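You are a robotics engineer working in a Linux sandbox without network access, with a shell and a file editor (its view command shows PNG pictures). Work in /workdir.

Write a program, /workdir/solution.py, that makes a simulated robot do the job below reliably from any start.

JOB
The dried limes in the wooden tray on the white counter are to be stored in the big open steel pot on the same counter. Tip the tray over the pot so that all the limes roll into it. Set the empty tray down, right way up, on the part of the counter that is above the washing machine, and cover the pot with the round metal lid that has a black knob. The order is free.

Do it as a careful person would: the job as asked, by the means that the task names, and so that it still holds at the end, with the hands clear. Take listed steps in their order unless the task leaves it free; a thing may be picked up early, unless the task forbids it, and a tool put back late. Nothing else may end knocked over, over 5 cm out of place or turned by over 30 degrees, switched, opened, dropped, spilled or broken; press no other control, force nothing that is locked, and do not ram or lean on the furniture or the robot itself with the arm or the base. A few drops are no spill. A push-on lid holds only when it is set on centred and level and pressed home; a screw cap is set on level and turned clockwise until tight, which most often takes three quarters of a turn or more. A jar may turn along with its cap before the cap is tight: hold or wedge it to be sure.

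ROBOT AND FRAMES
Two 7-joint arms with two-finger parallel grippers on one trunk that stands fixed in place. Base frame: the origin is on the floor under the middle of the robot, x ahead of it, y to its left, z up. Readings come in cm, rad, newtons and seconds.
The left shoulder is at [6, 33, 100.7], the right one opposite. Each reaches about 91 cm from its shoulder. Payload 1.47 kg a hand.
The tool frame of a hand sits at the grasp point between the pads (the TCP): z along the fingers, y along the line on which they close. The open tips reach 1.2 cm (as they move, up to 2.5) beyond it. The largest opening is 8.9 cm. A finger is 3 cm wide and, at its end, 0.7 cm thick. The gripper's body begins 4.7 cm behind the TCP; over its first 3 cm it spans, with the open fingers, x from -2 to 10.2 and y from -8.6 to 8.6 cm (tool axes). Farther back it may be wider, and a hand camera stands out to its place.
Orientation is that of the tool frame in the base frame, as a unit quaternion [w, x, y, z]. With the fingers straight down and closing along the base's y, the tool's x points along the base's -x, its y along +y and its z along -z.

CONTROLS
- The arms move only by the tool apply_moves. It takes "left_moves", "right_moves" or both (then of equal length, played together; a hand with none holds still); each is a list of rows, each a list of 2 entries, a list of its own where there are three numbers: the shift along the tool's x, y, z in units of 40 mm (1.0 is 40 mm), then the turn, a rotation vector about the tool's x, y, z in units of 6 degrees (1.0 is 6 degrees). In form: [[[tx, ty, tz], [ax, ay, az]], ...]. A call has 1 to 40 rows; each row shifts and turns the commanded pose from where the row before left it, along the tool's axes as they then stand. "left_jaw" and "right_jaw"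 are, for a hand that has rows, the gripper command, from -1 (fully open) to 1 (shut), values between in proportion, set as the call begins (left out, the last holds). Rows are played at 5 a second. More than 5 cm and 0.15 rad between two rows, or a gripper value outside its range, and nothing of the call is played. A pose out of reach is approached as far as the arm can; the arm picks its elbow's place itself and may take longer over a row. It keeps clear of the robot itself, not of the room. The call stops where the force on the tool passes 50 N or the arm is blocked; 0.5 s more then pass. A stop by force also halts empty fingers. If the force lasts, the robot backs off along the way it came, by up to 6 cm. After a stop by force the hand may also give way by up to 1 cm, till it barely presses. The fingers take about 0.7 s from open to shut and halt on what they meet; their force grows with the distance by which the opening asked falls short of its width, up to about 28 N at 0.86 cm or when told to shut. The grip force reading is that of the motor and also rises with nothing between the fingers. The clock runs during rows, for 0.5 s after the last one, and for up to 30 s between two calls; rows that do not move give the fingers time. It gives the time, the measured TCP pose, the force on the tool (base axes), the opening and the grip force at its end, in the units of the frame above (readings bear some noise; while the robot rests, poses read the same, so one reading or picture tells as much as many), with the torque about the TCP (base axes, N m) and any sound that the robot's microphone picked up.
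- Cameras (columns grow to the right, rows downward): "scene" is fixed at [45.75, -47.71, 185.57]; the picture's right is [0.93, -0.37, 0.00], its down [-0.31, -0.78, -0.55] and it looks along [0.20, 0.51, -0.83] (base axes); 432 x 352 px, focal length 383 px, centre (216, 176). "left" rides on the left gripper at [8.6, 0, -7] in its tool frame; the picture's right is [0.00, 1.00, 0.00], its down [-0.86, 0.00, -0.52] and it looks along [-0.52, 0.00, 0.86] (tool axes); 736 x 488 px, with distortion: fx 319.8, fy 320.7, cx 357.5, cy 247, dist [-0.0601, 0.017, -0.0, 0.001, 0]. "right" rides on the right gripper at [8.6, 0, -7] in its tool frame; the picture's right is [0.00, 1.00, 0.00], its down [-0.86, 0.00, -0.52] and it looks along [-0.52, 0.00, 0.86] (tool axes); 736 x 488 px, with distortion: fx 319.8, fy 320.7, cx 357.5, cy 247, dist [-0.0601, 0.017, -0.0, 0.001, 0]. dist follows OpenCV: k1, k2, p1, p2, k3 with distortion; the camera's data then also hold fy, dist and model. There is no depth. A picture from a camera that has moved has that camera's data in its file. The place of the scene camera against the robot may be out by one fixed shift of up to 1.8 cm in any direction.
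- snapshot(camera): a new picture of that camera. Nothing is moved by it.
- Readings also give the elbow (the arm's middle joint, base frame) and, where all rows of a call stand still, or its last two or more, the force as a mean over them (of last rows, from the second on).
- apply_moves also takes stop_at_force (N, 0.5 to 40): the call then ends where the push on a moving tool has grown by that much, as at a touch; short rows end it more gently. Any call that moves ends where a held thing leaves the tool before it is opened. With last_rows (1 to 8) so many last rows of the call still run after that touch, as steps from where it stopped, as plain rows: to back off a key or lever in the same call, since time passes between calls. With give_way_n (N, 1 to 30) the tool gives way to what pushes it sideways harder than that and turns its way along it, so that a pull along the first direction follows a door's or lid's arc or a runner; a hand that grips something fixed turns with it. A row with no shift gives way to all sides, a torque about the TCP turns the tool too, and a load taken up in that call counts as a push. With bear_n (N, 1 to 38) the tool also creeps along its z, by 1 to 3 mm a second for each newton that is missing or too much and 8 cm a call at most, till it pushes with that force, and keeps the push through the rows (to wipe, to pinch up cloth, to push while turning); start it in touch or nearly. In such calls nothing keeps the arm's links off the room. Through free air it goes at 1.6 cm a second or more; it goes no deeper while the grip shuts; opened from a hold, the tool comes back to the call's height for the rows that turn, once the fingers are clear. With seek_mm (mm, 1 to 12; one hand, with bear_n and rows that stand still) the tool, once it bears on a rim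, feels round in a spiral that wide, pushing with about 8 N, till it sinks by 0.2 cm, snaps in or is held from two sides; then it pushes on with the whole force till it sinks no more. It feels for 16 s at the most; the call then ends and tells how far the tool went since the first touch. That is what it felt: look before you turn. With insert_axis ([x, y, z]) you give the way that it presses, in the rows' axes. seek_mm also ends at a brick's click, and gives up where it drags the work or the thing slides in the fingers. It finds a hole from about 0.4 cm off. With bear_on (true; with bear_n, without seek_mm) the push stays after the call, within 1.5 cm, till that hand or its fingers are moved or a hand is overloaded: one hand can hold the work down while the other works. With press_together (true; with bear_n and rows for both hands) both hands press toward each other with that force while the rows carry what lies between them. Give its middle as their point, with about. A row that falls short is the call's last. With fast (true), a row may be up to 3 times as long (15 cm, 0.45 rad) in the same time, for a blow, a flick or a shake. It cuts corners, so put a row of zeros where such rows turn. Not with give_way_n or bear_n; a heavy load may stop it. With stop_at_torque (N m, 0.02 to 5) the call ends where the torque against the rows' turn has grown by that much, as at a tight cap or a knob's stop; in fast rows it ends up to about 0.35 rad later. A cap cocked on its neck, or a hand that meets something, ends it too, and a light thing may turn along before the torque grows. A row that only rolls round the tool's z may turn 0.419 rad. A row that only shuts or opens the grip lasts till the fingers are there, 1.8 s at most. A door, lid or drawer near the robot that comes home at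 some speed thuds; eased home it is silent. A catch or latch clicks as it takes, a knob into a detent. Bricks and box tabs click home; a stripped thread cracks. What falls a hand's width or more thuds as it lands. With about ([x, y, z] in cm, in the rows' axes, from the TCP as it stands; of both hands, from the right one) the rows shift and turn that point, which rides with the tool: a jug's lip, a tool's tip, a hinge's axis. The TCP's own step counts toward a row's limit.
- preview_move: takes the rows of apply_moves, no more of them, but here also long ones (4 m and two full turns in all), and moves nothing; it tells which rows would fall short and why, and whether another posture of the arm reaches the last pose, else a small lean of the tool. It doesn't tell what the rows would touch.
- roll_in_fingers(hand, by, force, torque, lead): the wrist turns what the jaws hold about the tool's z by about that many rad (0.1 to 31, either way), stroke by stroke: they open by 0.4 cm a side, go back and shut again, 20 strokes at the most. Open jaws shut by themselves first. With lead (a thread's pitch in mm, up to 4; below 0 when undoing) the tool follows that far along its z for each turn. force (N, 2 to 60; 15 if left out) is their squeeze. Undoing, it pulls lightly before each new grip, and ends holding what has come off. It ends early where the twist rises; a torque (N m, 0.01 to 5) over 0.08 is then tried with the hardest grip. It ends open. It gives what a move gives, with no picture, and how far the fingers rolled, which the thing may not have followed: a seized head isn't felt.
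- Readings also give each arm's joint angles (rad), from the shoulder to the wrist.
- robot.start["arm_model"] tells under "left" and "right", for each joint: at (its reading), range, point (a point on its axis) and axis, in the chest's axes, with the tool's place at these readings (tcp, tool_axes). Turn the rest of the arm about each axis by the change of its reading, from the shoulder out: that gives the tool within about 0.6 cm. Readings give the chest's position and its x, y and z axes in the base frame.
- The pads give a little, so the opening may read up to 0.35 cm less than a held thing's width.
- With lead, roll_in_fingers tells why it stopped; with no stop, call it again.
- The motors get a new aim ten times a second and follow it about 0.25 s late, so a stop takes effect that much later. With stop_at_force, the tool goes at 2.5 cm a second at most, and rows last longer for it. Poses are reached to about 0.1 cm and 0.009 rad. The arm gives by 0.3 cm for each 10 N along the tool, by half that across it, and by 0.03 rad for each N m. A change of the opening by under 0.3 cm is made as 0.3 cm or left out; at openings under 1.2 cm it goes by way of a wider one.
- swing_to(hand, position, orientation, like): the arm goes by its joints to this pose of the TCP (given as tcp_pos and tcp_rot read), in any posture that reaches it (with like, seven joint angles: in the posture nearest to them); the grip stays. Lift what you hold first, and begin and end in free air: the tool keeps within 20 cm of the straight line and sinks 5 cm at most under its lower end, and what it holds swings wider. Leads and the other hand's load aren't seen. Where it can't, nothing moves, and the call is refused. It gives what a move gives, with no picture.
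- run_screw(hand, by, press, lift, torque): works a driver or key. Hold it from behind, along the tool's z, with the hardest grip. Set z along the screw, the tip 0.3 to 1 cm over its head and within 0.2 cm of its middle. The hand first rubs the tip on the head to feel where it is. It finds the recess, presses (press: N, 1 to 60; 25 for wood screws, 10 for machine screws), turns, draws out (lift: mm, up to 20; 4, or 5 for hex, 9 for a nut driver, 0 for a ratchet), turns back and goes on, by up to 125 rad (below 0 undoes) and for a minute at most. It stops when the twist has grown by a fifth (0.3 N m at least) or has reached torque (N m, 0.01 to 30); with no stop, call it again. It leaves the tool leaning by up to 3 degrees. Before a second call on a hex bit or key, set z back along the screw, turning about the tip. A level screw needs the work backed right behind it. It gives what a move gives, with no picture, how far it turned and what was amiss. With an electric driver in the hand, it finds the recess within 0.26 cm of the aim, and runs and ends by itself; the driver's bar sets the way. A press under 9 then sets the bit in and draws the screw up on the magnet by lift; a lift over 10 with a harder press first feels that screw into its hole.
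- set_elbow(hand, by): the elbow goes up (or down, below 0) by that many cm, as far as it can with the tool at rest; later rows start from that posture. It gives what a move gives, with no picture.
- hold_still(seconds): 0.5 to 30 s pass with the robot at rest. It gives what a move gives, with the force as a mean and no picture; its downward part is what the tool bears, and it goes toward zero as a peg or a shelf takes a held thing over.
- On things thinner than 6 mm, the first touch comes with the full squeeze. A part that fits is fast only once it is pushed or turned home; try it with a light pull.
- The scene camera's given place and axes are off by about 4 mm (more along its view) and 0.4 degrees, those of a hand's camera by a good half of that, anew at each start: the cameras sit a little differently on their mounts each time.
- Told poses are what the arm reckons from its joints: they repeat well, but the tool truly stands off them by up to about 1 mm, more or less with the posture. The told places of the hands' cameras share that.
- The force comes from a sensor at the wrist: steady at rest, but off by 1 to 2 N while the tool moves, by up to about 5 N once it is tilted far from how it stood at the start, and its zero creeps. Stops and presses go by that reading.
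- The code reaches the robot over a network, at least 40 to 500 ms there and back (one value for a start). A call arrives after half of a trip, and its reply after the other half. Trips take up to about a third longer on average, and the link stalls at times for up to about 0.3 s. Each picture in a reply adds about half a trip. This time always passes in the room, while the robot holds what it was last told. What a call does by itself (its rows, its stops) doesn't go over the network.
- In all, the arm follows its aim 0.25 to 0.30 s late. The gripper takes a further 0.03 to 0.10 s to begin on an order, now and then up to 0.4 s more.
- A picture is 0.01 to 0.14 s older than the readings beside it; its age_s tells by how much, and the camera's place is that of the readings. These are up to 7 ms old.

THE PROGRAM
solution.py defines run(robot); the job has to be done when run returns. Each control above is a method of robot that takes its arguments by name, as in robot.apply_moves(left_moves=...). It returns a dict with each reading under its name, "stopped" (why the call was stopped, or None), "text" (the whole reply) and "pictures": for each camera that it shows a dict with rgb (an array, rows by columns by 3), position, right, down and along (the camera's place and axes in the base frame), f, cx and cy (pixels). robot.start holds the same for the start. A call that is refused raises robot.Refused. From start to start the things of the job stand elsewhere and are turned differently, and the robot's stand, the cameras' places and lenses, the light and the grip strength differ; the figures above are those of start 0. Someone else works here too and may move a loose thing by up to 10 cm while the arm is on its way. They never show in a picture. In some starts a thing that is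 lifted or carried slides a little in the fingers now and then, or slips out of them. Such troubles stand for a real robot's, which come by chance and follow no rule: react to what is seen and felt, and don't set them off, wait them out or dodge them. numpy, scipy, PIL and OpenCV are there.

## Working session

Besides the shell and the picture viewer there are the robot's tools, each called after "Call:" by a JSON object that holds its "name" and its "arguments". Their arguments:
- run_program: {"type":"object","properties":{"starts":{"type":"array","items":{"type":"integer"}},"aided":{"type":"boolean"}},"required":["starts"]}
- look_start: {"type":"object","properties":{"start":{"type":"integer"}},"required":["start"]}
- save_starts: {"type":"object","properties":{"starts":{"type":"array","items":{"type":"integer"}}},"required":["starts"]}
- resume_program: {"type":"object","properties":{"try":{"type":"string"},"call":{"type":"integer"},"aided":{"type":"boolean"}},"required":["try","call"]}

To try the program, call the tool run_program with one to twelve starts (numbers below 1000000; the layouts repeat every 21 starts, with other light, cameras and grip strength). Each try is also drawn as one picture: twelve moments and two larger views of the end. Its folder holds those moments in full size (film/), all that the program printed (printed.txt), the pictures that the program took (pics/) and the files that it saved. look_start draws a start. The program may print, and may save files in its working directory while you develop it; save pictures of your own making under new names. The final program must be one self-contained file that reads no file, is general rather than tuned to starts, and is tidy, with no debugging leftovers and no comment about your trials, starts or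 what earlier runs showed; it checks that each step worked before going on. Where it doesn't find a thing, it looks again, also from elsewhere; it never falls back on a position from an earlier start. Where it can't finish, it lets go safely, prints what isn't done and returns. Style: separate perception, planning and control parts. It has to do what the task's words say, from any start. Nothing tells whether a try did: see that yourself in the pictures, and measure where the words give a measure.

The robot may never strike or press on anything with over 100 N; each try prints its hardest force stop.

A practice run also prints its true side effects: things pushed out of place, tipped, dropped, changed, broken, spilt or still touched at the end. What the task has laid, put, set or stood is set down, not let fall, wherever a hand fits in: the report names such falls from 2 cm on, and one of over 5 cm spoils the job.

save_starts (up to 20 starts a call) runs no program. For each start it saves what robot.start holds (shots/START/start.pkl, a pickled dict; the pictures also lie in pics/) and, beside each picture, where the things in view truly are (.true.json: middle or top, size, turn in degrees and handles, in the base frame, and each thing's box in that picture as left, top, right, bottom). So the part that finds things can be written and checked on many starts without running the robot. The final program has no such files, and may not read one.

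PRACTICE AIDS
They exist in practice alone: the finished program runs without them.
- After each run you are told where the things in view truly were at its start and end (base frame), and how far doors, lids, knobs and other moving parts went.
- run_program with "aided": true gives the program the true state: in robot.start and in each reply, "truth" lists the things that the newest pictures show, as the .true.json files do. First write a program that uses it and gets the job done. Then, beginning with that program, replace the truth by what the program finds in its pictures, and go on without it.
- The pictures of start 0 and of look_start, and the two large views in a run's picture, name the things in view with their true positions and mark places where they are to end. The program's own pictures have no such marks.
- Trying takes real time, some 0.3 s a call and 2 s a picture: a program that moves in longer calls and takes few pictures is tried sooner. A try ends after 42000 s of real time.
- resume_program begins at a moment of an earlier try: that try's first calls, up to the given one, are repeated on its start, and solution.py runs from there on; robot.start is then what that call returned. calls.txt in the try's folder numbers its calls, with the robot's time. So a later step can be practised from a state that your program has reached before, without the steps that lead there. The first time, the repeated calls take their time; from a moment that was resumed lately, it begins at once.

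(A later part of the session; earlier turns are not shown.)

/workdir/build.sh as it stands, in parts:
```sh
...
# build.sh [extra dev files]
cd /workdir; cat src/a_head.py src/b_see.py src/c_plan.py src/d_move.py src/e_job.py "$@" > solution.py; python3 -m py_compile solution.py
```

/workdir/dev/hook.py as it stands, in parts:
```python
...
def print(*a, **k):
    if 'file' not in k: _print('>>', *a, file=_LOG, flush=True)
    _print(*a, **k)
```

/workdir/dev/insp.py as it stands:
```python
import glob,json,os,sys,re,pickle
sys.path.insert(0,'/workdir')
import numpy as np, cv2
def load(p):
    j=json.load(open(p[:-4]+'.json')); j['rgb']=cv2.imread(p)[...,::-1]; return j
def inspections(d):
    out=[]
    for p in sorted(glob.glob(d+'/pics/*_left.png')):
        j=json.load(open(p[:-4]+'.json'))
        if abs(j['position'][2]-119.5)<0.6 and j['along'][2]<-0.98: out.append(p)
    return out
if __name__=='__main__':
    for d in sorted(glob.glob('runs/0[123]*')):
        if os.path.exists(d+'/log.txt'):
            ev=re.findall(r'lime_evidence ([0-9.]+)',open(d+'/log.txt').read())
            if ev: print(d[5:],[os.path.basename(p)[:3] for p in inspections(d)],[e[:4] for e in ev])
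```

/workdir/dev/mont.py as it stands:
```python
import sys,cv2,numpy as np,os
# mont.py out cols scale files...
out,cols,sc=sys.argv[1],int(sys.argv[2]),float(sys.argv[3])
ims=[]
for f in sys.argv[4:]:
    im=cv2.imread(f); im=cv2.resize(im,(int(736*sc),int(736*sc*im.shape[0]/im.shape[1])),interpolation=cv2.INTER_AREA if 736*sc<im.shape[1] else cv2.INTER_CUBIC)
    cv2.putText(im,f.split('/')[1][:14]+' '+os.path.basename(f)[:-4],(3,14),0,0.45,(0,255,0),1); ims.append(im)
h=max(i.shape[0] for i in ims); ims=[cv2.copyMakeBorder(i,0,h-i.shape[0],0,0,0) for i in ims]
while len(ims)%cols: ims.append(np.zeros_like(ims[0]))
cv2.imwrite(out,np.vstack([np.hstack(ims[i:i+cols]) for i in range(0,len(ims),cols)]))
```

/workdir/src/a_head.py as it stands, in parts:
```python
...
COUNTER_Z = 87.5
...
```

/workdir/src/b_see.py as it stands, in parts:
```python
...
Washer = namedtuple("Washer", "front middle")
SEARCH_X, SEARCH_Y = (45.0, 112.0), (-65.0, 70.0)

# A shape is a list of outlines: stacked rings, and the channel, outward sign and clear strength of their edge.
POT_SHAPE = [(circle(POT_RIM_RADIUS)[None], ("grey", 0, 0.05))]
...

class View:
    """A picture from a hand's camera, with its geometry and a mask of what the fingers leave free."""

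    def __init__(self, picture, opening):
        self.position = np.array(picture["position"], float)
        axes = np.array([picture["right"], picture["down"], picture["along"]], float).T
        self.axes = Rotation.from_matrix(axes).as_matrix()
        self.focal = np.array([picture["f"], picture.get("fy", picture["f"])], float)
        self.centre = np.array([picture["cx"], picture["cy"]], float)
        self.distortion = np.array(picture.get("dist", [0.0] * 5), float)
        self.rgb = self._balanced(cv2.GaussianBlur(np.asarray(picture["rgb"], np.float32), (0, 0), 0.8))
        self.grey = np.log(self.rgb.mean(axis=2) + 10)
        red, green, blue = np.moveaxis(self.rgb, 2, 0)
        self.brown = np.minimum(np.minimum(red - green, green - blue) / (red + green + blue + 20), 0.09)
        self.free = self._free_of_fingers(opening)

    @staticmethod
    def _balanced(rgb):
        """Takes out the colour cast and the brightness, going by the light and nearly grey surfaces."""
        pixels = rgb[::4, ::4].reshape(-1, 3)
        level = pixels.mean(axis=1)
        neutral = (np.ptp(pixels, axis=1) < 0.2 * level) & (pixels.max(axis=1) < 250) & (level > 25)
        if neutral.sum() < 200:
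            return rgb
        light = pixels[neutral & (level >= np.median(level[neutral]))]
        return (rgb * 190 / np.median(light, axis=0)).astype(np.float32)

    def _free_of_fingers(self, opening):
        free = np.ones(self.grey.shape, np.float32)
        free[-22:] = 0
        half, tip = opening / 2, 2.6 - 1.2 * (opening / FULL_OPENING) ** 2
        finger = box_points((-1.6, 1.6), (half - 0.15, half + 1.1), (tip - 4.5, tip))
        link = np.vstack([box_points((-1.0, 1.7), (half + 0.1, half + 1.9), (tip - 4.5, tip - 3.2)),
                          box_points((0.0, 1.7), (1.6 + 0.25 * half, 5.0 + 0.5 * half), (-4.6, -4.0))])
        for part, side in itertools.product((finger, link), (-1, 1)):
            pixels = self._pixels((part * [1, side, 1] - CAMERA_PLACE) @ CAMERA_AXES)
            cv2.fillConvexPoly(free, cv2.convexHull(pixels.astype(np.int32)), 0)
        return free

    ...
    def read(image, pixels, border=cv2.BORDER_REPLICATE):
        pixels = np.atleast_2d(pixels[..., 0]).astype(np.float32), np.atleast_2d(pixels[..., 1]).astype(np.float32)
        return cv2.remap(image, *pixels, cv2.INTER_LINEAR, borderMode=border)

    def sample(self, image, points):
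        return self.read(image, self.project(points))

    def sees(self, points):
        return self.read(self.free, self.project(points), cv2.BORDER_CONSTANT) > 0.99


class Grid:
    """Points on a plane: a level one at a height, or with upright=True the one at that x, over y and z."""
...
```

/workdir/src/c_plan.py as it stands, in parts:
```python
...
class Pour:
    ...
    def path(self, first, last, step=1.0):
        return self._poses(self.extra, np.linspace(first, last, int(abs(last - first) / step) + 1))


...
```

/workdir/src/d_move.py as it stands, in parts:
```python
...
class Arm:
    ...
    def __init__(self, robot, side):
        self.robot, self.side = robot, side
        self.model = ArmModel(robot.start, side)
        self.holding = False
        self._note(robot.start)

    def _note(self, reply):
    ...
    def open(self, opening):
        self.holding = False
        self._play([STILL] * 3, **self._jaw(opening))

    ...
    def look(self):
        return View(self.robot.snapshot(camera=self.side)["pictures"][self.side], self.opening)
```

Call:
{"name": "run_program", "arguments": {"starts": [52,53,54,55,56,57,58,59,60,61,62,63]}}

```text
start 52: the program ran to its end; ended at 134 s after 55 calls; force stops 0; side effects: none; picture: runs/037_start52/film.png
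truly, at the start (base frame, cm): dried lime tray middle [71.0, 33.0, 89.5], turned 0.0 degrees; festive pot middle [77.0, 5.0, 94.0], turned 0.0 degrees; dried lime middle [78.0, 41.8, 89.0], turned 179.0 degrees; dried lime middle [69.0, 41.3, 88.8], turned 74.0 degrees; dried lime middle [63.6, 43.0, 89.1], turned -167.0 degrees; dried lime middle [73.8, 36.8, 89.1], turned 144.0 degrees; dried lime middle [69.6, 36.4, 88.8], turned -17.0 degrees; dried lime middle [64.3, 38.9, 88.8], turned 133.0 degrees; dried lime middle [78.0, 32.5, 89.3], turned 171.0 degrees; dried lime middle [73.8, 33.3, 89.1], turned -108.0 degrees; dried lime middle [69.0, 33.1, 89.3], turned -174.0 degrees; dried lime middle [63.7, 32.1, 88.9], turned 157.0 degrees; dried lime middle [77.7, 28.2, 89.3], turned -6.0 degrees; dried lime middle [72.1, 28.4, 88.9], turned -91.0 degrees; dried lime middle [69.6, 28.4, 88.8], turned -140.0 degrees; dried lime middle [64.2, 29.2, 88.9], turned -179.0 degrees
truly, at the end (base frame, cm): dried lime tray middle [72.7, 30.7, 89.5], turned 90.0 degrees; festive pot middle [77.0, 5.0, 94.0], turned 0.0 degrees; festive pot lid middle [76.9, 4.8, 102.9], turned -70.0 degrees; boiler reset button middle [81.2, -5.4, 146.4], slid to -0.0 (shut 0.0, open 0.3); washer power button middle [53.5, -18.5, 78.5], slid to -0.0 (shut 0.0, open 0.3); boiler radiator heat knob middle [80.2, -6.1, 150.6], turned to 90.0 degrees (shut 0.0, open 180.0); boiler tap heat knob middle [80.2, -1.5, 150.6], turned to 90.0 degrees (shut 0.0, open 180.0)
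truly, parts that move: boiler reset button slides from 0 (shut) to 3 (open) mm: -0 at the start, -0 to -0 on the way, -0 at the end; washer power button slides from 0 (shut) to 3 (open) mm: -0 at the start, -0 to -0 on the way, -0 at the end; boiler radiator heat knob turns from 0 (shut) to 180 (open) degrees: 90 at the start, 90 to 90 on the way, 90 at the end; boiler tap heat knob turns from 0 (shut) to 180 (open) degrees: 90 at the start, 90 to 90 on the way, 90 at the end
Done.

start 53: the program ran to its end; ended at 115 s after 55 calls; force stops 0; side effects: none; picture: runs/037_start53/film.png
truly, at the start (base frame, cm): dried lime tray middle [71.0, 28.0, 89.5], turned 0.0 degrees; festive pot middle [77.0, 0.0, 94.0], turned 0.0 degrees; dried lime middle [78.0, 36.8, 89.0], turned 179.0 degrees; dried lime middle [69.0, 36.3, 88.8], turned 74.0 degrees; dried lime middle [63.6, 38.0, 89.1], turned -167.0 degrees; dried lime middle [73.8, 31.8, 89.1], turned 144.0 degrees; dried lime middle [69.6, 31.4, 88.8], turned -17.0 degrees; dried lime middle [64.3, 33.9, 88.8], turned 133.0 degrees; dried lime middle [78.0, 27.5, 89.3], turned 171.0 degrees; dried lime middle [73.8, 28.3, 89.1], turned -108.0 degrees; dried lime middle [69.0, 28.1, 89.3], turned -174.0 degrees; dried lime middle [63.7, 27.1, 88.9], turned 157.0 degrees; dried lime middle [77.7, 23.2, 89.3], turned -6.0 degrees; dried lime middle [72.1, 23.4, 88.9], turned -91.0 degrees; dried lime middle [69.6, 23.4, 88.8], turned -140.0 degrees; dried lime middle [64.2, 24.2, 88.9], turned -179.0 degrees
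truly, at the end (base frame, cm): dried lime tray middle [73.7, 25.4, 89.5], turned 90.0 degrees; festive pot middle [77.0, 0.0, 94.0], turned 0.0 degrees; festive pot lid middle [76.8, 0.0, 102.9], turned 119.0 degrees; washer power button middle [53.5, -23.5, 78.5], slid to -0.0 (shut 0.0, open 0.3); boiler season knob middle [80.2, -1.9, 150.6], turned to 60.0 degrees (shut 0.0, open 120.0)
truly, parts that move: washer power button slides from 0 (shut) to 3 (open) mm: -0 at the start, -0 to -0 on the way, -0 at the end; boiler season knob turns from 0 (shut) to 120 (open) degrees: 60 at the start, 60 to 60 on the way, 60 at the end
Done.

start 54: the program ran to its end; ended at 154 s after 68 calls; force stops 0; side effects: none; picture: runs/037_start54/film.png
truly, at the start (base frame, cm): dried lime tray middle [71.0, 33.0, 89.5], turned 0.0 degrees; festive pot middle [77.0, 5.0, 94.0], turned 0.0 degrees; dried lime middle [78.0, 41.8, 89.0], turned 179.0 degrees; dried lime middle [69.0, 41.3, 88.8], turned 74.0 degrees; dried lime middle [63.6, 43.0, 89.1], turned -167.0 degrees; dried lime middle [73.8, 36.8, 89.1], turned 144.0 degrees; dried lime middle [69.6, 36.4, 88.8], turned -17.0 degrees; dried lime middle [64.3, 38.9, 88.8], turned 133.0 degrees; dried lime middle [78.0, 32.5, 89.3], turned 171.0 degrees; dried lime middle [73.8, 33.3, 89.1], turned -108.0 degrees; dried lime middle [69.0, 33.1, 89.3], turned -174.0 degrees; dried lime middle [63.7, 32.1, 88.9], turned 157.0 degrees; dried lime middle [77.7, 28.2, 89.3], turned -6.0 degrees; dried lime middle [72.1, 28.4, 88.9], turned -91.0 degrees; dried lime middle [69.6, 28.4, 88.8], turned -140.0 degrees; dried lime middle [64.2, 29.2, 88.9], turned -179.0 degrees
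truly, at the end (base frame, cm): dried lime tray middle [72.7, 29.5, 89.5], turned 90.0 degrees; festive pot middle [77.0, 5.0, 94.0], turned 0.0 degrees; counter above the washer top [79.0, 13.0, 87.5], turned 0.0 degrees; festive pot lid middle [76.8, 5.0, 102.9], turned -160.0 degrees; washer power button middle [53.5, -18.5, 78.5], slid to -0.0 (shut 0.0, open 0.3); washer programme dial middle [52.1, -10.2, 76.1], turned to 0.0 degrees (shut 0.0, open 240.0)
truly, parts that move: washer power button slides from 0 (shut) to 3 (open) mm: -0 at the start, -0 to -0 on the way, -0 at the end; washer programme dial turns from 0 (shut) to 240 (open) degrees: 0 at the start, 0 to 0 on the way, 0 at the end
Setback: what the left hand held has slipped out
Done.

start 55: the program ran to its end; ended at 133 s after 69 calls; force stops 0; side effects: none; picture: runs/037_start55/film.png
truly, at the start (base frame, cm): dried lime tray middle [71.0, 33.0, 89.5], turned 0.0 degrees; festive pot middle [77.0, 5.0, 94.0], turned 0.0 degrees; dried lime middle [78.0, 41.8, 89.0], turned 179.0 degrees; dried lime middle [69.0, 41.3, 88.8], turned 74.0 degrees; dried lime middle [63.6, 43.0, 89.1], turned -167.0 degrees; dried lime middle [73.8, 36.8, 89.1], turned 144.0 degrees; dried lime middle [69.6, 36.4, 88.8], turned -17.0 degrees; dried lime middle [64.3, 38.9, 88.8], turned 133.0 degrees; dried lime middle [78.0, 32.5, 89.3], turned 171.0 degrees; dried lime middle [73.8, 33.3, 89.1], turned -108.0 degrees; dried lime middle [69.0, 33.1, 89.3], turned -174.0 degrees; dried lime middle [63.7, 32.1, 88.9], turned 157.0 degrees; dried lime middle [77.7, 28.2, 89.3], turned -6.0 degrees; dried lime middle [72.1, 28.4, 88.9], turned -91.0 degrees; dried lime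 middle [69.6, 28.4, 88.8], turned -140.0 degrees; dried lime middle [64.2, 29.2, 88.9], turned -179.0 degrees
truly, at the end (base frame, cm): dried lime tray middle [73.6, 30.1, 89.5], turned 91.0 degrees; festive pot middle [77.0, 5.0, 94.0], turned 0.0 degrees; festive pot lid middle [76.9, 4.9, 102.9], turned -172.0 degrees; boiler reset button middle [81.2, -5.4, 146.4], slid to -0.0 (shut 0.0, open 0.3); washer power button middle [53.5, -18.5, 78.5], slid to -0.0 (shut 0.0, open 0.3); boiler radiator heat knob middle [80.2, -6.1, 150.6], turned to 90.0 degrees (shut 0.0, open 180.0)
truly, parts that move: boiler reset button slides from 0 (shut) to 3 (open) mm: -0 at the start, -0 to -0 on the way, -0 at the end; washer power button slides from 0 (shut) to 3 (open) mm: -0 at the start, -0 to -0 on the way, -0 at the end; boiler radiator heat knob turns from 0 (shut) to 180 (open) degrees: 90 at the start, 90 to 90 on the way, 90 at the end
Setback: what the right hand held has slipped out
Done.

start 56: the program ran to its end; ended at 126 s after 55 calls; force stops 0; side effects: none; picture: runs/037_start56/film.png
truly, at the start (base frame, cm): dried lime tray middle [71.0, 28.0, 89.5], turned 0.0 degrees; festive pot middle [77.0, 0.0, 94.0], turned 0.0 degrees; dried lime middle [78.0, 36.8, 89.0], turned 179.0 degrees; dried lime middle [69.0, 36.3, 88.8], turned 74.0 degrees; dried lime middle [63.6, 38.0, 89.1], turned -167.0 degrees; dried lime middle [73.8, 31.8, 89.1], turned 144.0 degrees; dried lime middle [69.6, 31.4, 88.8], turned -17.0 degrees; dried lime middle [64.3, 33.9, 88.8], turned 133.0 degrees; dried lime middle [78.0, 27.5, 89.3], turned 171.0 degrees; dried lime middle [73.8, 28.3, 89.1], turned -108.0 degrees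; dried lime middle [69.0, 28.1, 89.3], turned -174.0 degrees; dried lime middle [63.7, 27.1, 88.9], turned 157.0 degrees; dried lime middle [77.7, 23.2, 89.3], turned -6.0 degrees; dried lime middle [72.1, 23.4, 88.9], turned -91.0 degrees; dried lime middle [69.6, 23.4, 88.8], turned -140.0 degrees; dried lime middle [64.2, 24.2, 88.9], turned -179.0 degrees
truly, at the end (base frame, cm): dried lime tray middle [72.6, 25.1, 89.5], turned 91.0 degrees; festive pot middle [77.0, 0.0, 94.0], turned 0.0 degrees; counter above the washer top [79.0, 8.0, 87.5], turned 0.0 degrees; festive pot lid middle [76.7, 0.1, 102.9], turned 14.0 degrees; washer power button middle [53.5, -23.5, 78.5], slid to -0.0 (shut 0.0, open 0.3); washer programme dial middle [52.1, -15.2, 76.1], turned to 0.0 degrees (shut 0.0, open 240.0)
truly, parts that move: washer power button slides from 0 (shut) to 3 (open) mm: -0 at the start, -0 to -0 on the way, -0 at the end; washer programme dial turns from 0 (shut) to 240 (open) degrees: 0 at the start, 0 to 0 on the way, 0 at the end
Done.

start 57: the program ran to its end; ended at 116 s after 55 calls; force stops 0; side effects: none; picture: runs/037_start57/film.png
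truly, at the start (base frame, cm): dried lime tray middle [71.0, 33.0, 89.5], turned 0.0 degrees; festive pot middle [77.0, 5.0, 94.0], turned 0.0 degrees; dried lime middle [78.0, 41.8, 89.0], turned 179.0 degrees; dried lime middle [69.0, 41.3, 88.8], turned 74.0 degrees; dried lime middle [63.6, 43.0, 89.1], turned -167.0 degrees; dried lime middle [73.8, 36.8, 89.1], turned 144.0 degrees; dried lime middle [69.6, 36.4, 88.8], turned -17.0 degrees; dried lime middle [64.3, 38.9, 88.8], turned 133.0 degrees; dried lime middle [78.0, 32.5, 89.3], turned 171.0 degrees; dried lime middle [73.8, 33.3, 89.1], turned -108.0 degrees; dried lime middle [69.0, 33.1, 89.3], turned -174.0 degrees; dried lime middle [63.7, 32.1, 88.9], turned 157.0 degrees; dried lime middle [77.7, 28.2, 89.3], turned -6.0 degrees; dried lime middle [72.1, 28.4, 88.9], turned -91.0 degrees; dried lime middle [69.6, 28.4, 88.8], turned -140.0 degrees; dried lime middle [64.2, 29.2, 88.9], turned -179.0 degrees
truly, at the end (base frame, cm): dried lime tray middle [72.7, 29.7, 89.5], turned 90.0 degrees; festive pot middle [77.0, 5.0, 94.0], turned 0.0 degrees; festive pot lid middle [76.9, 5.3, 102.9], turned -172.0 degrees; washer power button middle [53.5, -18.5, 78.5], slid to -0.0 (shut 0.0, open 0.3)
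truly, parts that move: washer power button slides from 0 (shut) to 3 (open) mm: -0 at the start, -0 to -0 on the way, -0 at the end
Done.

start 58: the program ran to its end; ended at 145 s after 69 calls; force stops 0; side effects: none; picture: runs/037_start58/film.png
truly, at the start (base frame, cm): dried lime tray middle [71.0, 38.0, 89.5], turned 0.0 degrees; festive pot middle [77.0, 10.0, 94.0], turned 0.0 degrees; dried lime middle [78.0, 46.8, 89.0], turned 179.0 degrees; dried lime middle [69.0, 46.3, 88.8], turned 74.0 degrees; dried lime middle [63.6, 48.0, 89.1], turned -167.0 degrees; dried lime middle [73.8, 41.8, 89.1], turned 144.0 degrees; dried lime middle [69.6, 41.4, 88.8], turned -17.0 degrees; dried lime middle [64.3, 43.9, 88.8], turned 133.0 degrees; dried lime middle [78.0, 37.5, 89.3], turned 171.0 degrees; dried lime middle [73.8, 38.3, 89.1], turned -108.0 degrees; dried lime middle [69.0, 38.1, 89.3], turned -174.0 degrees; dried lime middle [63.7, 37.1, 88.9], turned 157.0 degrees; dried lime middle [77.7, 33.2, 89.3], turned -6.0 degrees; dried lime middle [72.1, 33.4, 88.9], turned -91.0 degrees; dried lime middle [69.6, 33.4, 88.8], turned -140.0 degrees; dried lime middle [64.2, 34.2, 88.9], turned -179.0 degrees
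truly, at the end (base frame, cm): dried lime tray middle [73.6, 34.9, 89.5], turned 90.0 degrees; festive pot middle [77.0, 10.0, 94.0], turned 0.0 degrees; festive pot lid middle [77.2, 9.9, 102.9], turned -156.0 degrees; washer power button middle [53.5, -13.5, 78.5], slid to -0.0 (shut 0.0, open 0.3); boiler reset button middle [81.2, -0.4, 146.4], slid to -0.0 (shut 0.0, open 0.3)
truly, parts that move: washer power button slides from 0 (shut) to 3 (open) mm: -0 at the start, -0 to -0 on the way, -0 at the end; boiler reset button slides from 0 (shut) to 3 (open) mm: -0 at the start, -0 to -0 on the way, -0 at the end
Setback: what the left hand held has slipped out
Done.

start 59: the program ran to its end; ended at 116 s after 55 calls; force stops 0; side effects: none; picture: runs/037_start59/film.png
truly, at the start (base frame, cm): dried lime tray middle [76.0, 33.0, 89.5], turned 0.0 degrees; festive pot middle [82.0, 5.0, 94.0], turned 0.0 degrees; dried lime middle [83.0, 41.8, 89.0], turned 179.0 degrees; dried lime middle [74.0, 41.3, 88.8], turned 74.0 degrees; dried lime middle [68.6, 43.0, 89.1], turned -167.0 degrees; dried lime middle [78.8, 36.8, 89.1], turned 144.0 degrees; dried lime middle [74.6, 36.4, 88.8], turned -17.0 degrees; dried lime middle [69.3, 38.9, 88.8], turned 133.0 degrees; dried lime middle [83.0, 32.5, 89.3], turned 171.0 degrees; dried lime middle [78.8, 33.3, 89.1], turned -108.0 degrees; dried lime middle [74.0, 33.1, 89.3], turned -174.0 degrees; dried lime middle [68.7, 32.1, 88.9], turned 157.0 degrees; dried lime middle [82.7, 28.2, 89.3], turned -6.0 degrees; dried lime middle [77.1, 28.4, 88.9], turned -91.0 degrees; dried lime middle [74.6, 28.4, 88.8], turned -140.0 degrees; dried lime middle [69.2, 29.2, 88.9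], turned -179.0 degrees
truly, at the end (base frame, cm): dried lime tray middle [78.5, 29.7, 89.5], turned 90.0 degrees; festive pot middle [82.0, 5.0, 94.0], turned 0.0 degrees; counter above the washer top [84.0, 13.0, 87.5], turned 0.0 degrees; festive pot lid middle [82.3, 5.0, 102.9], turned -164.0 degrees; washer power button middle [58.5, -18.5, 78.5], slid to -0.0 (shut 0.0, open 0.3)
truly, parts that move: washer power button slides from 0 (shut) to 3 (open) mm: -0 at the start, -0 to -0 on the way, -0 at the end
Done.

start 60: the program ran to its end; ended at 359 s after 201 calls; force stops 0; side effects: none; picture: runs/037_start60/film.png
truly, at the start (base frame, cm): dried lime tray middle [71.0, 33.0, 89.5], turned 0.0 degrees; festive pot middle [77.0, 5.0, 94.0], turned 0.0 degrees; dried lime middle [78.0, 41.8, 89.0], turned 179.0 degrees; dried lime middle [69.0, 41.3, 88.8], turned 74.0 degrees; dried lime middle [63.6, 43.0, 89.1], turned -167.0 degrees; dried lime middle [73.8, 36.8, 89.1], turned 144.0 degrees; dried lime middle [69.6, 36.4, 88.8], turned -17.0 degrees; dried lime middle [64.3, 38.9, 88.8], turned 133.0 degrees; dried lime middle [78.0, 32.5, 89.3], turned 171.0 degrees; dried lime middle [73.8, 33.3, 89.1], turned -108.0 degrees; dried lime middle [69.0, 33.1, 89.3], turned -174.0 degrees; dried lime middle [63.7, 32.1, 88.9], turned 157.0 degrees; dried lime middle [77.7, 28.2, 89.3], turned -6.0 degrees; dried lime middle [72.1, 28.4, 88.9], turned -91.0 degrees; dried lime middle [69.6, 28.4, 88.8], turned -140.0 degrees; dried lime middle [64.2, 29.2, 88.9], turned -179.0 degrees
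truly, at the end (base frame, cm): dried lime tray middle [71.0, 33.0, 89.5], turned 0.0 degrees; festive pot middle [77.0, 5.0, 94.0], turned 0.0 degrees; dried lime middle [78.0, 41.8, 89.0], turned 179.0 degrees; dried lime middle [69.0, 41.3, 88.8], turned 74.0 degrees; dried lime middle [63.6, 43.0, 89.1], turned -167.0 degrees; dried lime middle [73.8, 36.8, 89.1], turned 144.0 degrees; dried lime middle [69.6, 36.4, 88.8], turned -17.0 degrees; dried lime middle [64.3, 38.9, 88.8], turned 133.0 degrees; dried lime middle [78.0, 32.5, 89.3], turned 171.0 degrees; dried lime middle [73.8, 33.3, 89.1], turned -108.0 degrees; dried lime middle [69.0, 33.1, 89.3], turned -174.0 degrees; dried lime middle [63.7, 32.1, 88.9], turned 157.0 degrees; dried lime middle [77.7, 28.2, 89.3], turned -6.0 degrees; dried lime middle [72.1, 28.4, 88.9], turned -91.0 degrees; dried lime middle [69.6, 28.4, 88.8], turned -140.0 degrees; dried lime middle [64.2, 29.2, 88.9], turned -179.0 degrees
A lime lies where no hand can take it
Setback: it found no way there; nothing moved
Setback: it found no way there; nothing moved
Setback: it found no way there; nothing moved
Setback: it found no way there; nothing moved
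A lime lies where no hand can take it
Setback: it found no way there; nothing moved
Setback: it found no way there; nothing moved
Setback: it found no way there; nothing moved
Setback: it found no way there; nothing moved
Not done: the tray is not known to be empty; no limes were seen in the pot; 15 lime(s) lie on the counter; the tray is not set down above the washing machine; the pot is not covered

start 61: the program ran to its end; ended at 127 s after 55 calls; force stops 0; side effects: none; picture: runs/037_start61/film.png
truly, at the start (base frame, cm): dried lime tray middle [71.0, 33.0, 89.5], turned 0.0 degrees; festive pot middle [77.0, 5.0, 94.0], turned 0.0 degrees; dried lime middle [78.0, 41.8, 89.0], turned 179.0 degrees; dried lime middle [69.0, 41.3, 88.8], turned 74.0 degrees; dried lime middle [63.6, 43.0, 89.1], turned -167.0 degrees; dried lime middle [73.8, 36.8, 89.1], turned 144.0 degrees; dried lime middle [69.6, 36.4, 88.8], turned -17.0 degrees; dried lime middle [64.3, 38.9, 88.8], turned 133.0 degrees; dried lime middle [78.0, 32.5, 89.3], turned 171.0 degrees; dried lime middle [73.8, 33.3, 89.1], turned -108.0 degrees; dried lime middle [69.0, 33.1, 89.3], turned -174.0 degrees; dried lime middle [63.7, 32.1, 88.9], turned 157.0 degrees; dried lime middle [77.7, 28.2, 89.3], turned -6.0 degrees; dried lime middle [72.1, 28.4, 88.9], turned -91.0 degrees; dried lime middle [69.6, 28.4, 88.8], turned -140.0 degrees; dried lime middle [64.2, 29.2, 88.9], turned -179.0 degrees
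truly, at the end (base frame, cm): dried lime tray middle [72.7, 30.1, 89.5], turned 90.0 degrees; festive pot middle [77.0, 5.0, 94.0], turned 0.0 degrees; counter above the washer top [79.0, 13.0, 87.5], turned 0.0 degrees; festive pot lid middle [76.9, 5.2, 102.9], turned 7.0 degrees; washer power button middle [53.5, -18.5, 78.5], slid to -0.0 (shut 0.0, open 0.3)
truly, parts that move: washer power button slides from 0 (shut) to 3 (open) mm: -0 at the start, -0 to -0 on the way, -0 at the end
Done.

start 62: the program ran to its end; ended at 118 s after 55 calls; force stops 0; side effects: none; picture: runs/037_start62/film.png
truly, at the start (base frame, cm): dried lime tray middle [76.0, 33.0, 89.5], turned 0.0 degrees; festive pot middle [82.0, 5.0, 94.0], turned 0.0 degrees; dried lime middle [83.0, 41.8, 89.0], turned 179.0 degrees; dried lime middle [74.0, 41.3, 88.8], turned 74.0 degrees; dried lime middle [68.6, 43.0, 89.1], turned -167.0 degrees; dried lime middle [78.8, 36.8, 89.1], turned 144.0 degrees; dried lime middle [74.6, 36.4, 88.8], turned -17.0 degrees; dried lime middle [69.3, 38.9, 88.8], turned 133.0 degrees; dried lime middle [83.0, 32.5, 89.3], turned 171.0 degrees; dried lime middle [78.8, 33.3, 89.1], turned -108.0 degrees; dried lime middle [74.0, 33.1, 89.3], turned -174.0 degrees; dried lime middle [68.7, 32.1, 88.9], turned 157.0 degrees; dried lime middle [82.7, 28.2, 89.3], turned -6.0 degrees; dried lime middle [77.1, 28.4, 88.9], turned -91.0 degrees; dried lime middle [74.6, 28.4, 88.8], turned -140.0 degrees; dried lime middle [69.2, 29.2, 88.9], turned -179.0 degrees
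truly, at the end (base frame, cm): dried lime tray middle [78.7, 30.7, 89.5], turned 90.0 degrees; festive pot middle [82.0, 5.0, 94.0], turned 0.0 degrees; festive pot lid middle [81.9, 4.8, 102.9], turned 90.0 degrees; washer power button middle [58.5, -18.5, 78.5], slid to -0.0 (shut 0.0, open 0.3)
truly, parts that move: washer power button slides from 0 (shut) to 3 (open) mm: -0 at the start, -0 to -0 on the way, -0 at the end
Done.

start 63: the program ran to its end; ended at 141 s after 68 calls; force stops 0; side effects: none; picture: runs/037_start63/film.png
truly, at the start (base frame, cm): dried lime tray middle [76.0, 33.0, 89.5], turned 0.0 degrees; festive pot middle [82.0, 5.0, 94.0], turned 0.0 degrees; dried lime middle [83.0, 41.8, 89.0], turned 179.0 degrees; dried lime middle [74.0, 41.3, 88.8], turned 74.0 degrees; dried lime middle [68.6, 43.0, 89.1], turned -167.0 degrees; dried lime middle [78.8, 36.8, 89.1], turned 144.0 degrees; dried lime middle [74.6, 36.4, 88.8], turned -17.0 degrees; dried lime middle [69.3, 38.9, 88.8], turned 133.0 degrees; dried lime middle [83.0, 32.5, 89.3], turned 171.0 degrees; dried lime middle [78.8, 33.3, 89.1], turned -108.0 degrees; dried lime middle [74.0, 33.1, 89.3], turned -174.0 degrees; dried lime middle [68.7, 32.1, 88.9], turned 157.0 degrees; dried lime middle [82.7, 28.2, 89.3], turned -6.0 degrees; dried lime middle [77.1, 28.4, 88.9], turned -91.0 degrees; dried lime middle [74.6, 28.4, 88.8], turned -140.0 degrees; dried lime middle [69.2, 29.2, 88.9], turned -179.0 degrees
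truly, at the end (base frame, cm): dried lime tray middle [78.7, 30.8, 89.5], turned 90.0 degrees; festive pot middle [82.0, 5.0, 94.0], turned 0.0 degrees; festive pot lid middle [81.9, 5.1, 102.9], turned -168.0 degrees; washer power button middle [58.5, -18.5, 78.5], slid to -0.0 (shut 0.0, open 0.3)
truly, parts that move: washer power button slides from 0 (shut) to 3 (open) mm: -0 at the start, -0 to -0 on the way, -0 at the end
Setback: what the left hand held has slipped out
Done.
```

```bash
cd /workdir; ls runs/037_start60/pics/*.png | head -12 | xargs -n1 basename | tr '\n' ' '; echo; head -45 runs/037_start60/calls.txt | cut -c1-110; python3 dev/mont.py v/a.png 3 0.75 $(ls runs/037_start60/pics/*_left.png runs/037_start60/pics/*_right.png | sort | head -6)
```

```text
000_left.png 000_right.png 000_scene.png 004_left.png 005_right.png 006_left.png 007_right.png 011_left.png 016_left.png 017_right.png 021_right.png 026_left.png 
1 4.1 s swing_to
2 7.9 s swing_to
3 8.2 s snapshot
4 8.5 s snapshot
5 9.9 s snapshot
6 10.3 s snapshot
7 13.3 s apply_moves
8 16.6 s apply_moves
9 16.8 s snapshot
10 19.7 s apply_moves
11 21.2 s apply_moves
12 23.8 s apply_moves
13 24.0 s snapshot
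14 24.4 s snapshot
15 27.1 s apply_moves
16 30.6 s apply_moves
17 30.8 s snapshot
18 32.5 s apply_moves
19 35.1 s apply_moves
20 37.5 s apply_moves
21 37.9 s snapshot
22 38.2 s snapshot
23 41.2 s apply_moves
24 47.5 s apply_moves
25 47.8 s snapshot
26 50.0 s apply_moves
27 51.2 s apply_moves
28 53.1 s apply_moves
29 58.1 s apply_moves
30 59.6 s apply_moves
31 59.8 s snapshot
32 60.2 s snapshot
33 63.2 s apply_moves
34 68.5 s apply_moves
35 68.7 s snapshot
36 71.2 s apply_moves
37 72.4 s apply_moves
38 73.5 s apply_moves
39 78.3 s apply_moves
40 79.6 s apply_moves
41 79.8 s snapshot
42 80.2 s snapshot
43 83.2 s apply_moves
44 87.5 s apply_moves
45 87.8 s snapshot
```

View /workdir/v/a.png

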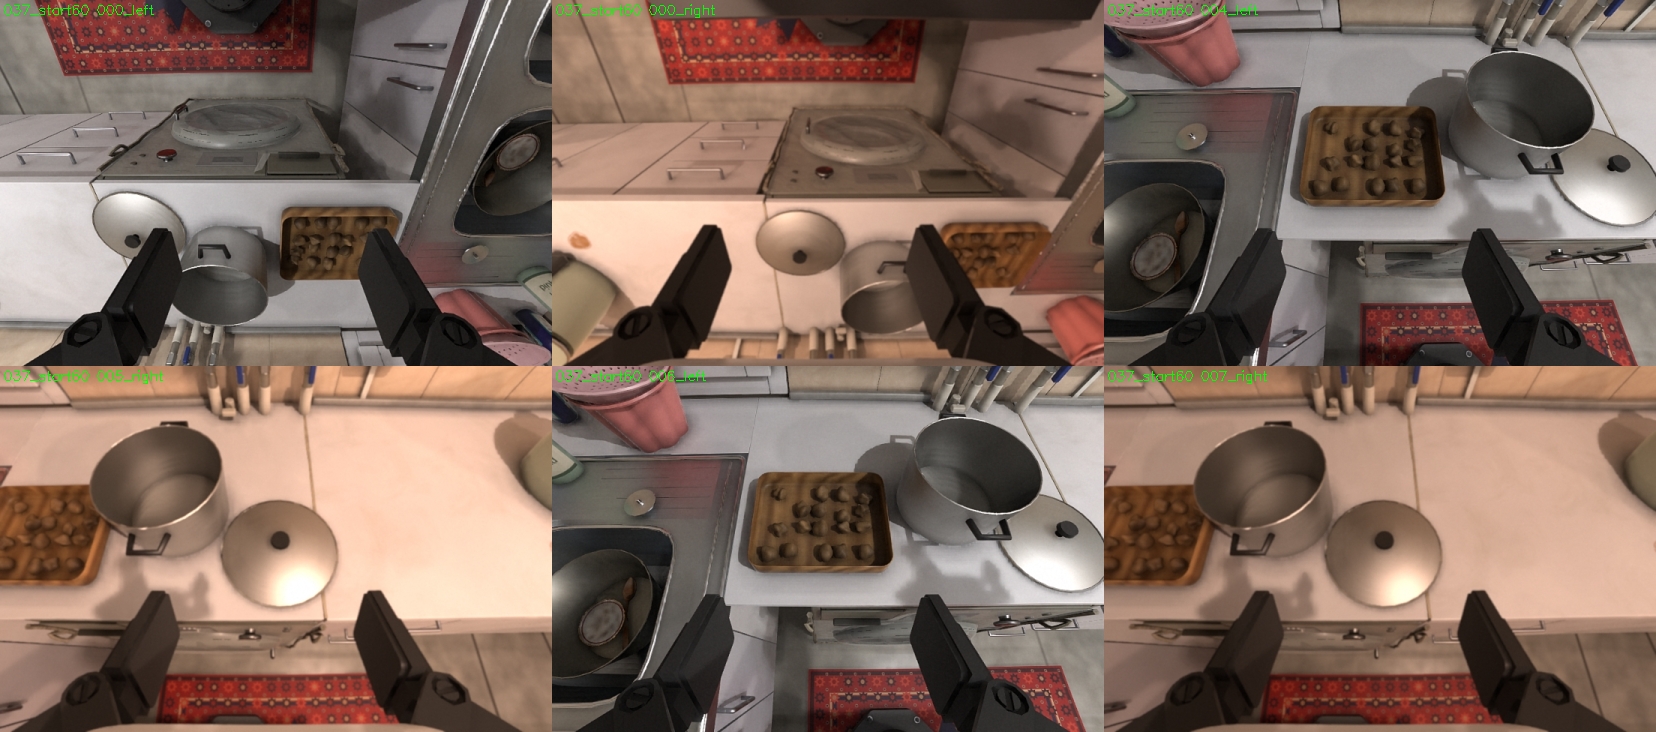

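```bash
cd /workdir; cp solution.py dev/sol_037.py; cat src/a_head.py src/b_see.py src/c_plan.py > /tmp/m.py; cat > /tmp/t.py <<'E'
import sys,glob; sys.path[:0]=['/tmp','/workdir/dev']
from m import *
from insp import load
j=load('runs/037_start60/pics/005_right.png'); v=View(j,8.87)
print('raw counter',j['rgb'][150:250,480:600].mean((0,1)).round(),'balanced',v.rgb[150:250,480:600].mean((0,1)).round(),'brown',v.brown[150:250,480:600].mean())
for p in sorted(glob.glob('runs/037_start60/pics/*_[lr]*.png'))[6:]:
    j=load(p); pos=np.round(j['position']).astype(int).tolist()
    if pos not in ([45,33,132],[48,-14,132]): print(p[-13:-4],pos,end='; ')
E
python3 /tmp/t.py; echo; grep -n -B6 -A3 swing runs/037_start60/calls.txt | sed -n '8,50p' | cut -c1-100
```

```text
raw counter [255. 213. 186.] balanced [255. 213. 186.] brown 0.040579695
/011_left [61, 12, 108]; 021_right [72, -26, 111]; /032_left [56, -27, 110]; /047_left [56, -24, 110]; /062_left [60, -9, 108]; /072_left [60, -6, 108]; /082_left [61, 11, 108]; /092_left [61, 12, 110]; /102_left [56, -21, 110]; /116_left [56, -18, 110]; /132_left [58, -16, 109]; /147_left [56, -27, 110]; /160_left [60, -15, 108]; /174_left [60, -12, 108]; /184_left [65, 13, 111]; /193_left [56, -24, 110]; /206_left [63, 9, 108]; /215_left [61, 16, 108]; /224_left [62, 19, 108]; /233_left [56, -20, 110]; 
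99-99 189.3 s snapshot
100-100 192.2 s apply_moves
101-101 193.4 s apply_moves
102-102 196.0 s apply_moves
103-103 200.1 s apply_moves
104:104 204.9 s swing_to
105-105 206.1 s apply_moves
106-106 206.3 s snapshot
107-107 206.7 s snapshot
--
128-128 249.1 s apply_moves
129-129 253.6 s apply_moves
130-130 253.8 s snapshot
131-131 256.8 s apply_moves
132-132 258.9 s apply_moves
133-133 262.7 s apply_moves
134:134 264.3 s swing_to
135-135 264.5 s snapshot
136-136 264.9 s snapshot
137-137 267.9 s apply_moves
```

View /workdir/runs/037_start60/film.png

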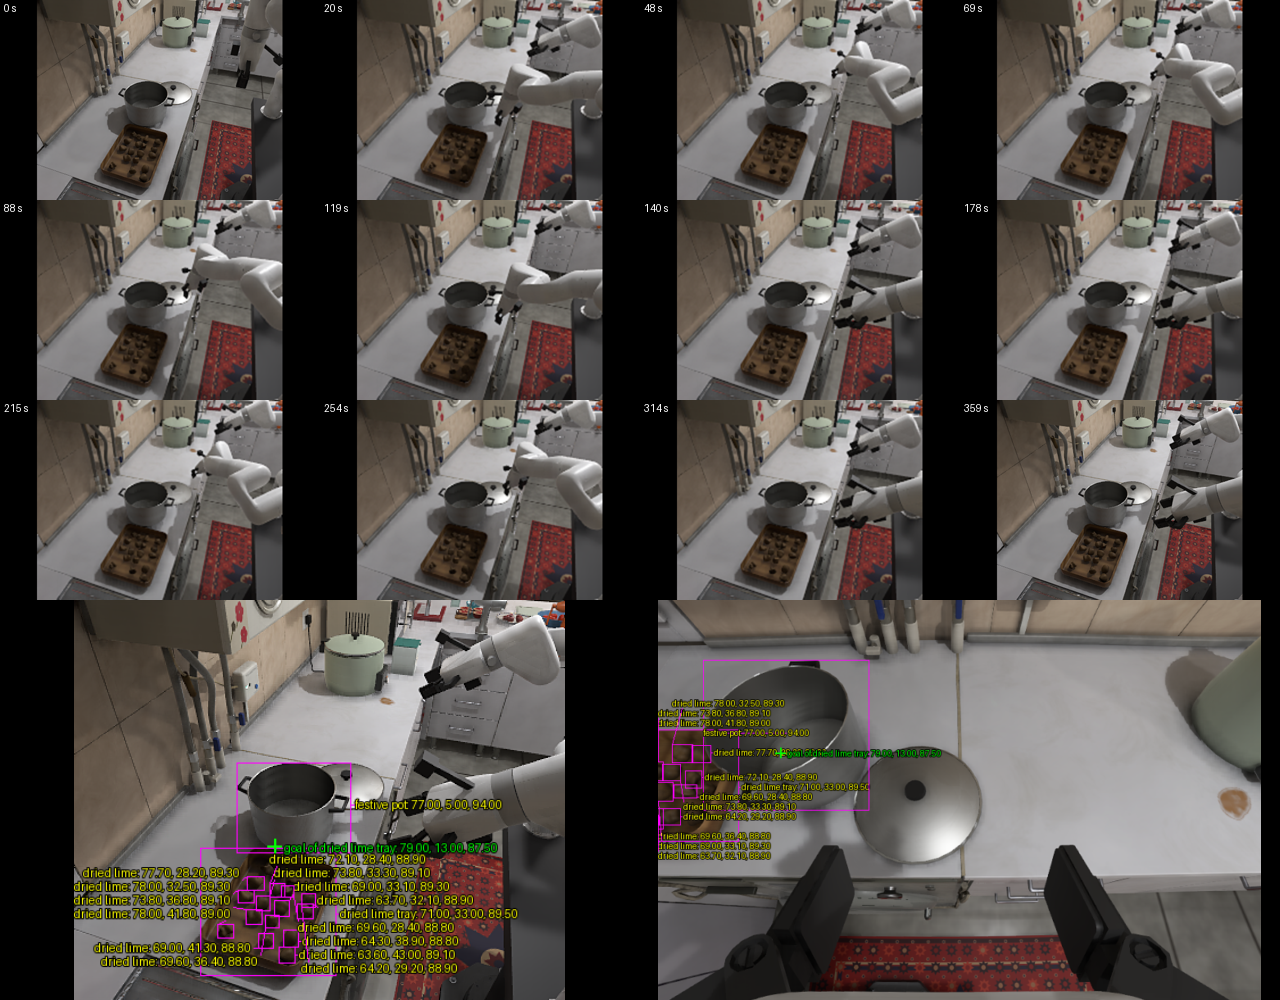

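```bash
cd /workdir; cp /tmp/m.py /tmp/m_old.py; python3 - <<'E'
p='src/b_see.py'; s=open(p).read()
a=s.index('        self.rgb = self._balanced('); b=s.index('    def _free_of_fingers')
s=s[:a]+'''        self.free = self._free_of_fingers(opening)
        self.rgb = self._balanced(cv2.GaussianBlur(np.asarray(picture["rgb"], np.float32), (0, 0), 0.8))
        self.grey = np.log(self.rgb.mean(axis=2) + 10)
        red, green, blue = np.moveaxis(self.rgb, 2, 0)
        self.brown = np.minimum(np.minimum(red - green, green - blue) / (red + green + blue + 20), 0.09)

    def _balanced(self, rgb):
        """Takes out the colour cast and the brightness, going by the white counter and what is as grey as it."""
        counter = Grid(SEARCH_X, SEARCH_Y, COUNTER_Z, cell=1.0).points
        cast = light_colour(self.sample(rgb, counter)[self.sees(counter)])
        pixels = rgb[::4, ::4].reshape(-1, 3)
        grey = np.ptp(pixels / cast, axis=1) < 0.15 * np.mean(pixels / cast, axis=1)
        return (rgb * 190 / light_colour(pixels[grey])).astype(np.float32)

'''+s[b:]
s=s.replace('''        free = np.ones(self.grey.shape, np.float32)
''','''        free = np.ones(size, np.float32)
''').replace('def _free_of_fingers(self, opening)','def _free_of_fingers(self, size, opening)').replace('self._free_of_fingers(opening)','self._free_of_fingers(np.shape(picture["rgb"])[:2], opening)')
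s=s.replace('''class View:''','''def light_colour(pixels):
    """The median colour of the lighter half of the pixels that are neither black nor overexposed."""
    pixels = pixels[(pixels.max(axis=1) < 250) & (pixels.min(axis=1) > 20)]
    if len(pixels) < 30:
        return np.full(3, 190.0)
    return np.median(pixels[pixels.mean(axis=1) >= np.median(pixels.mean(axis=1))], axis=0)


class View:''')
open(p,'w').write(s)
E
cat src/a_head.py src/b_see.py src/c_plan.py > /tmp/m.py; cat > /tmp/t.py <<'E'
import sys,glob; sys.path[:0]=['/tmp','/workdir/dev']
import m,m_old,numpy as np,cv2
from insp import load
from multiprocessing import Pool
cv2.setNumThreads(1)
def gain(M,j):
    v=M.View(j,8.87); raw=cv2.GaussianBlur(j['rgb'].astype(np.float32),(0,0),0.8); g=v.rgb.sum((0,1),dtype=float)/raw.sum((0,1),dtype=float)
    return [np.log(g[1]/g[0]),np.log(g[1]/g[2]),g[1]]
def f(a):
    d,side=a; P=sorted(glob.glob(f'{d}/pics/*_{side}.png')); J=[load(p) for p in P]
    return d[5:],side,np.array([gain(m,j) for j in J]),np.array([gain(m_old,j) for j in J])
R=Pool().map(f,[(d,s) for d in sorted(glob.glob('runs/03[2367]_*')) for s in('left','right')])
casts=np.array([np.median(n[:,:2],0) for _,_,n,o in R]); print('cast range',casts.min(0).round(2),casts.max(0).round(2),casts.std(0).round(3))
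for name,k in(('new',2),('old',3)):
    dev=[(np.abs(r[k][:,:2]-np.median(r[2][:,:2],0)).max(),r[0],r[1],int(np.abs(r[k][:,:2]-np.median(r[2][:,:2],0)).max(1).argmax())) for r in R]
    print(name,[(round(float(a),3),b,c,i) for a,b,c,i in sorted(dev)[::-1][:6]])
q=np.concatenate([r[2][:,2]/r[3][:,2] for r in R]); print('brightness new/old',np.percentile(q,[0,1,10,50,90,99,100]).round(2))
E
python3 /tmp/t.py
```

```text
cast range [-0.06 -0.14] [0.21 0.08] [0.033 0.028]
new [(0.22, '033_start31', 'left', 7), (0.162, '033_start32', 'left', 4), (0.158, '037_start52', 'left', 2), (0.157, '037_start54', 'left', 4), (0.153, '033_start34', 'left', 4), (0.153, '036_start41', 'left', 2)]
old [(0.214, '037_start60', 'right', 0), (0.097, '036_start49', 'left', 2), (0.08, '032_start20', 'left', 2), (0.078, '036_start45', 'left', 2), (0.077, '037_start57', 'left', 2), (0.077, '036_start44', 'left', 2)]
brightness new/old [0.91 0.93 0.96 0.99 1.03 1.59 2.03]
```

```bash
cd /workdir; python3 - <<'E'
p='src/b_see.py'; s=open(p).read()
a=s.index('        self.rgb = self._balanced('); b=s.index('    def _free_of_fingers')
s=s[:a]+'''        rgb = cv2.GaussianBlur(np.asarray(picture["rgb"], np.float32), (0, 0), 0.8)
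        self.white = self._counter_colour(rgb) if white is None else white
        self.rgb = self._balanced(rgb)
        self.grey = np.log(self.rgb.mean(axis=2) + 10)
        red, green, blue = np.moveaxis(self.rgb, 2, 0)
        self.brown = np.minimum(np.minimum(red - green, green - blue) / (red + green + blue + 20), 0.09)

    def _counter_colour(self, rgb):
        counter = Grid(SEARCH_X, SEARCH_Y, COUNTER_Z, cell=1.0).points
        return light_colour(self.sample(rgb, counter)[self.sees(counter)], np.full(3, WHITE))

    def _balanced(self, rgb):
        """Takes out the colour cast and the brightness, going by the surfaces that are as colourless as the counter."""
        pixels = rgb[::4, ::4].reshape(-1, 3)
        colourless = np.ptp(pixels / self.white, axis=1) < 0.14 * np.mean(pixels / self.white, axis=1)
        return (rgb * WHITE / light_colour(pixels[colourless], self.white)).astype(np.float32)

'''+s[b:]
s=s.replace('def light_colour(pixels):','def light_colour(pixels, default):').replace('return np.full(3, 190.0)','return default')
s=s.replace('''    """A picture from a hand's camera, with its geometry and a mask of what the fingers leave free."""

    def __init__(self, picture, opening):''','''    """A picture from a hand's camera, with its geometry and a mask of what the fingers leave free.

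    White is the colour that the white counter has in this camera; unless given, it is taken from the picture.
    """

    def __init__(self, picture, opening, white=None):''')
s=s.replace('SEARCH_X, SEARCH_Y = (45.0, 112.0), (-65.0, 70.0)\n','SEARCH_X, SEARCH_Y = (45.0, 112.0), (-65.0, 70.0)\nWHITE = 190.0\n')
open(p,'w').write(s)

p='src/d_move.py'; s=open(p).read()
s=s.replace('''        return View(self.robot.snapshot(camera=self.side)["pictures"][self.side], self.opening)''','''        view = View(self.robot.snapshot(camera=self.side)["pictures"][self.side], self.opening, self.white)
        self.white = view.white
        return view''')
s=s.replace('''        self.holding = False
        self._note(robot.start)''','''        self.holding, self.white = False, None
        self._note(robot.start)''')
open(p,'w').write(s)
E
cat src/a_head.py src/b_see.py src/c_plan.py > /tmp/m.py; cat > /tmp/t.py <<'E'
import sys,glob; sys.path[:0]=['/tmp','/workdir/dev']
import m,m_old,numpy as np,cv2
from insp import load
from multiprocessing import Pool
cv2.setNumThreads(1)
def gain(v,j):
    raw=cv2.GaussianBlur(j['rgb'].astype(np.float32),(0,0),0.8); g=v.rgb.sum((0,1),dtype=float)/raw.sum((0,1),dtype=float)
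    return [np.log(g[1]/g[0]),np.log(g[1]/g[2]),g[1]]
def f(a):
    d,side=a; P=sorted(glob.glob(f'{d}/pics/*_{side}.png')); J=[load(p) for p in P]; w=m.View(J[1],8.87).white
    return d[5:],side,np.array([gain(m.View(j,8.87,w),j) for j in J]),np.array([gain(m_old.View(j,8.87),j) for j in J])
R=Pool().map(f,[(d,s) for d in sorted(glob.glob('runs/03[2367]_*')) for s in('left','right')])
for name,k in(('new',2),('old',3)):
    dev=[(np.abs(r[k][:,:2]-np.median(r[2][:,:2],0)).max(),r[0],r[1],int(np.abs(r[k][:,:2]-np.median(r[2][:,:2],0)).max(1).argmax())) for r in R]
    print(name,[(round(float(a),3),b,c,i) for a,b,c,i in sorted(dev)[::-1][:4]])
q=np.concatenate([r[2][:,2]/r[3][:,2] for r in R]); print('brightness new/old',np.percentile(q,[0,1,10,50,90,99,100]).round(2))
print('largest casts',sorted([(round(float(np.abs(np.median(r[2][:,:2],0)).max()),2),r[0],r[1]) for r in R])[::-1][:4])
E
python3 /tmp/t.py
```

```text
new [(0.036, '037_start60', 'left', 27), (0.036, '037_start59', 'left', 0), (0.034, '032_start23', 'left', 0), (0.031, '037_start60', 'right', 0)]
old [(0.213, '037_start60', 'right', 0), (0.097, '036_start49', 'left', 2), (0.084, '032_start27', 'left', 2), (0.082, '036_start45', 'left', 2)]
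brightness new/old [0.73 0.8  0.95 0.98 1.   1.14 1.36]
largest casts [(0.21, '037_start60', 'right'), (0.08, '036_start46', 'right'), (0.07, '036_start46', 'left'), (0.07, '036_start42', 'right')]
```

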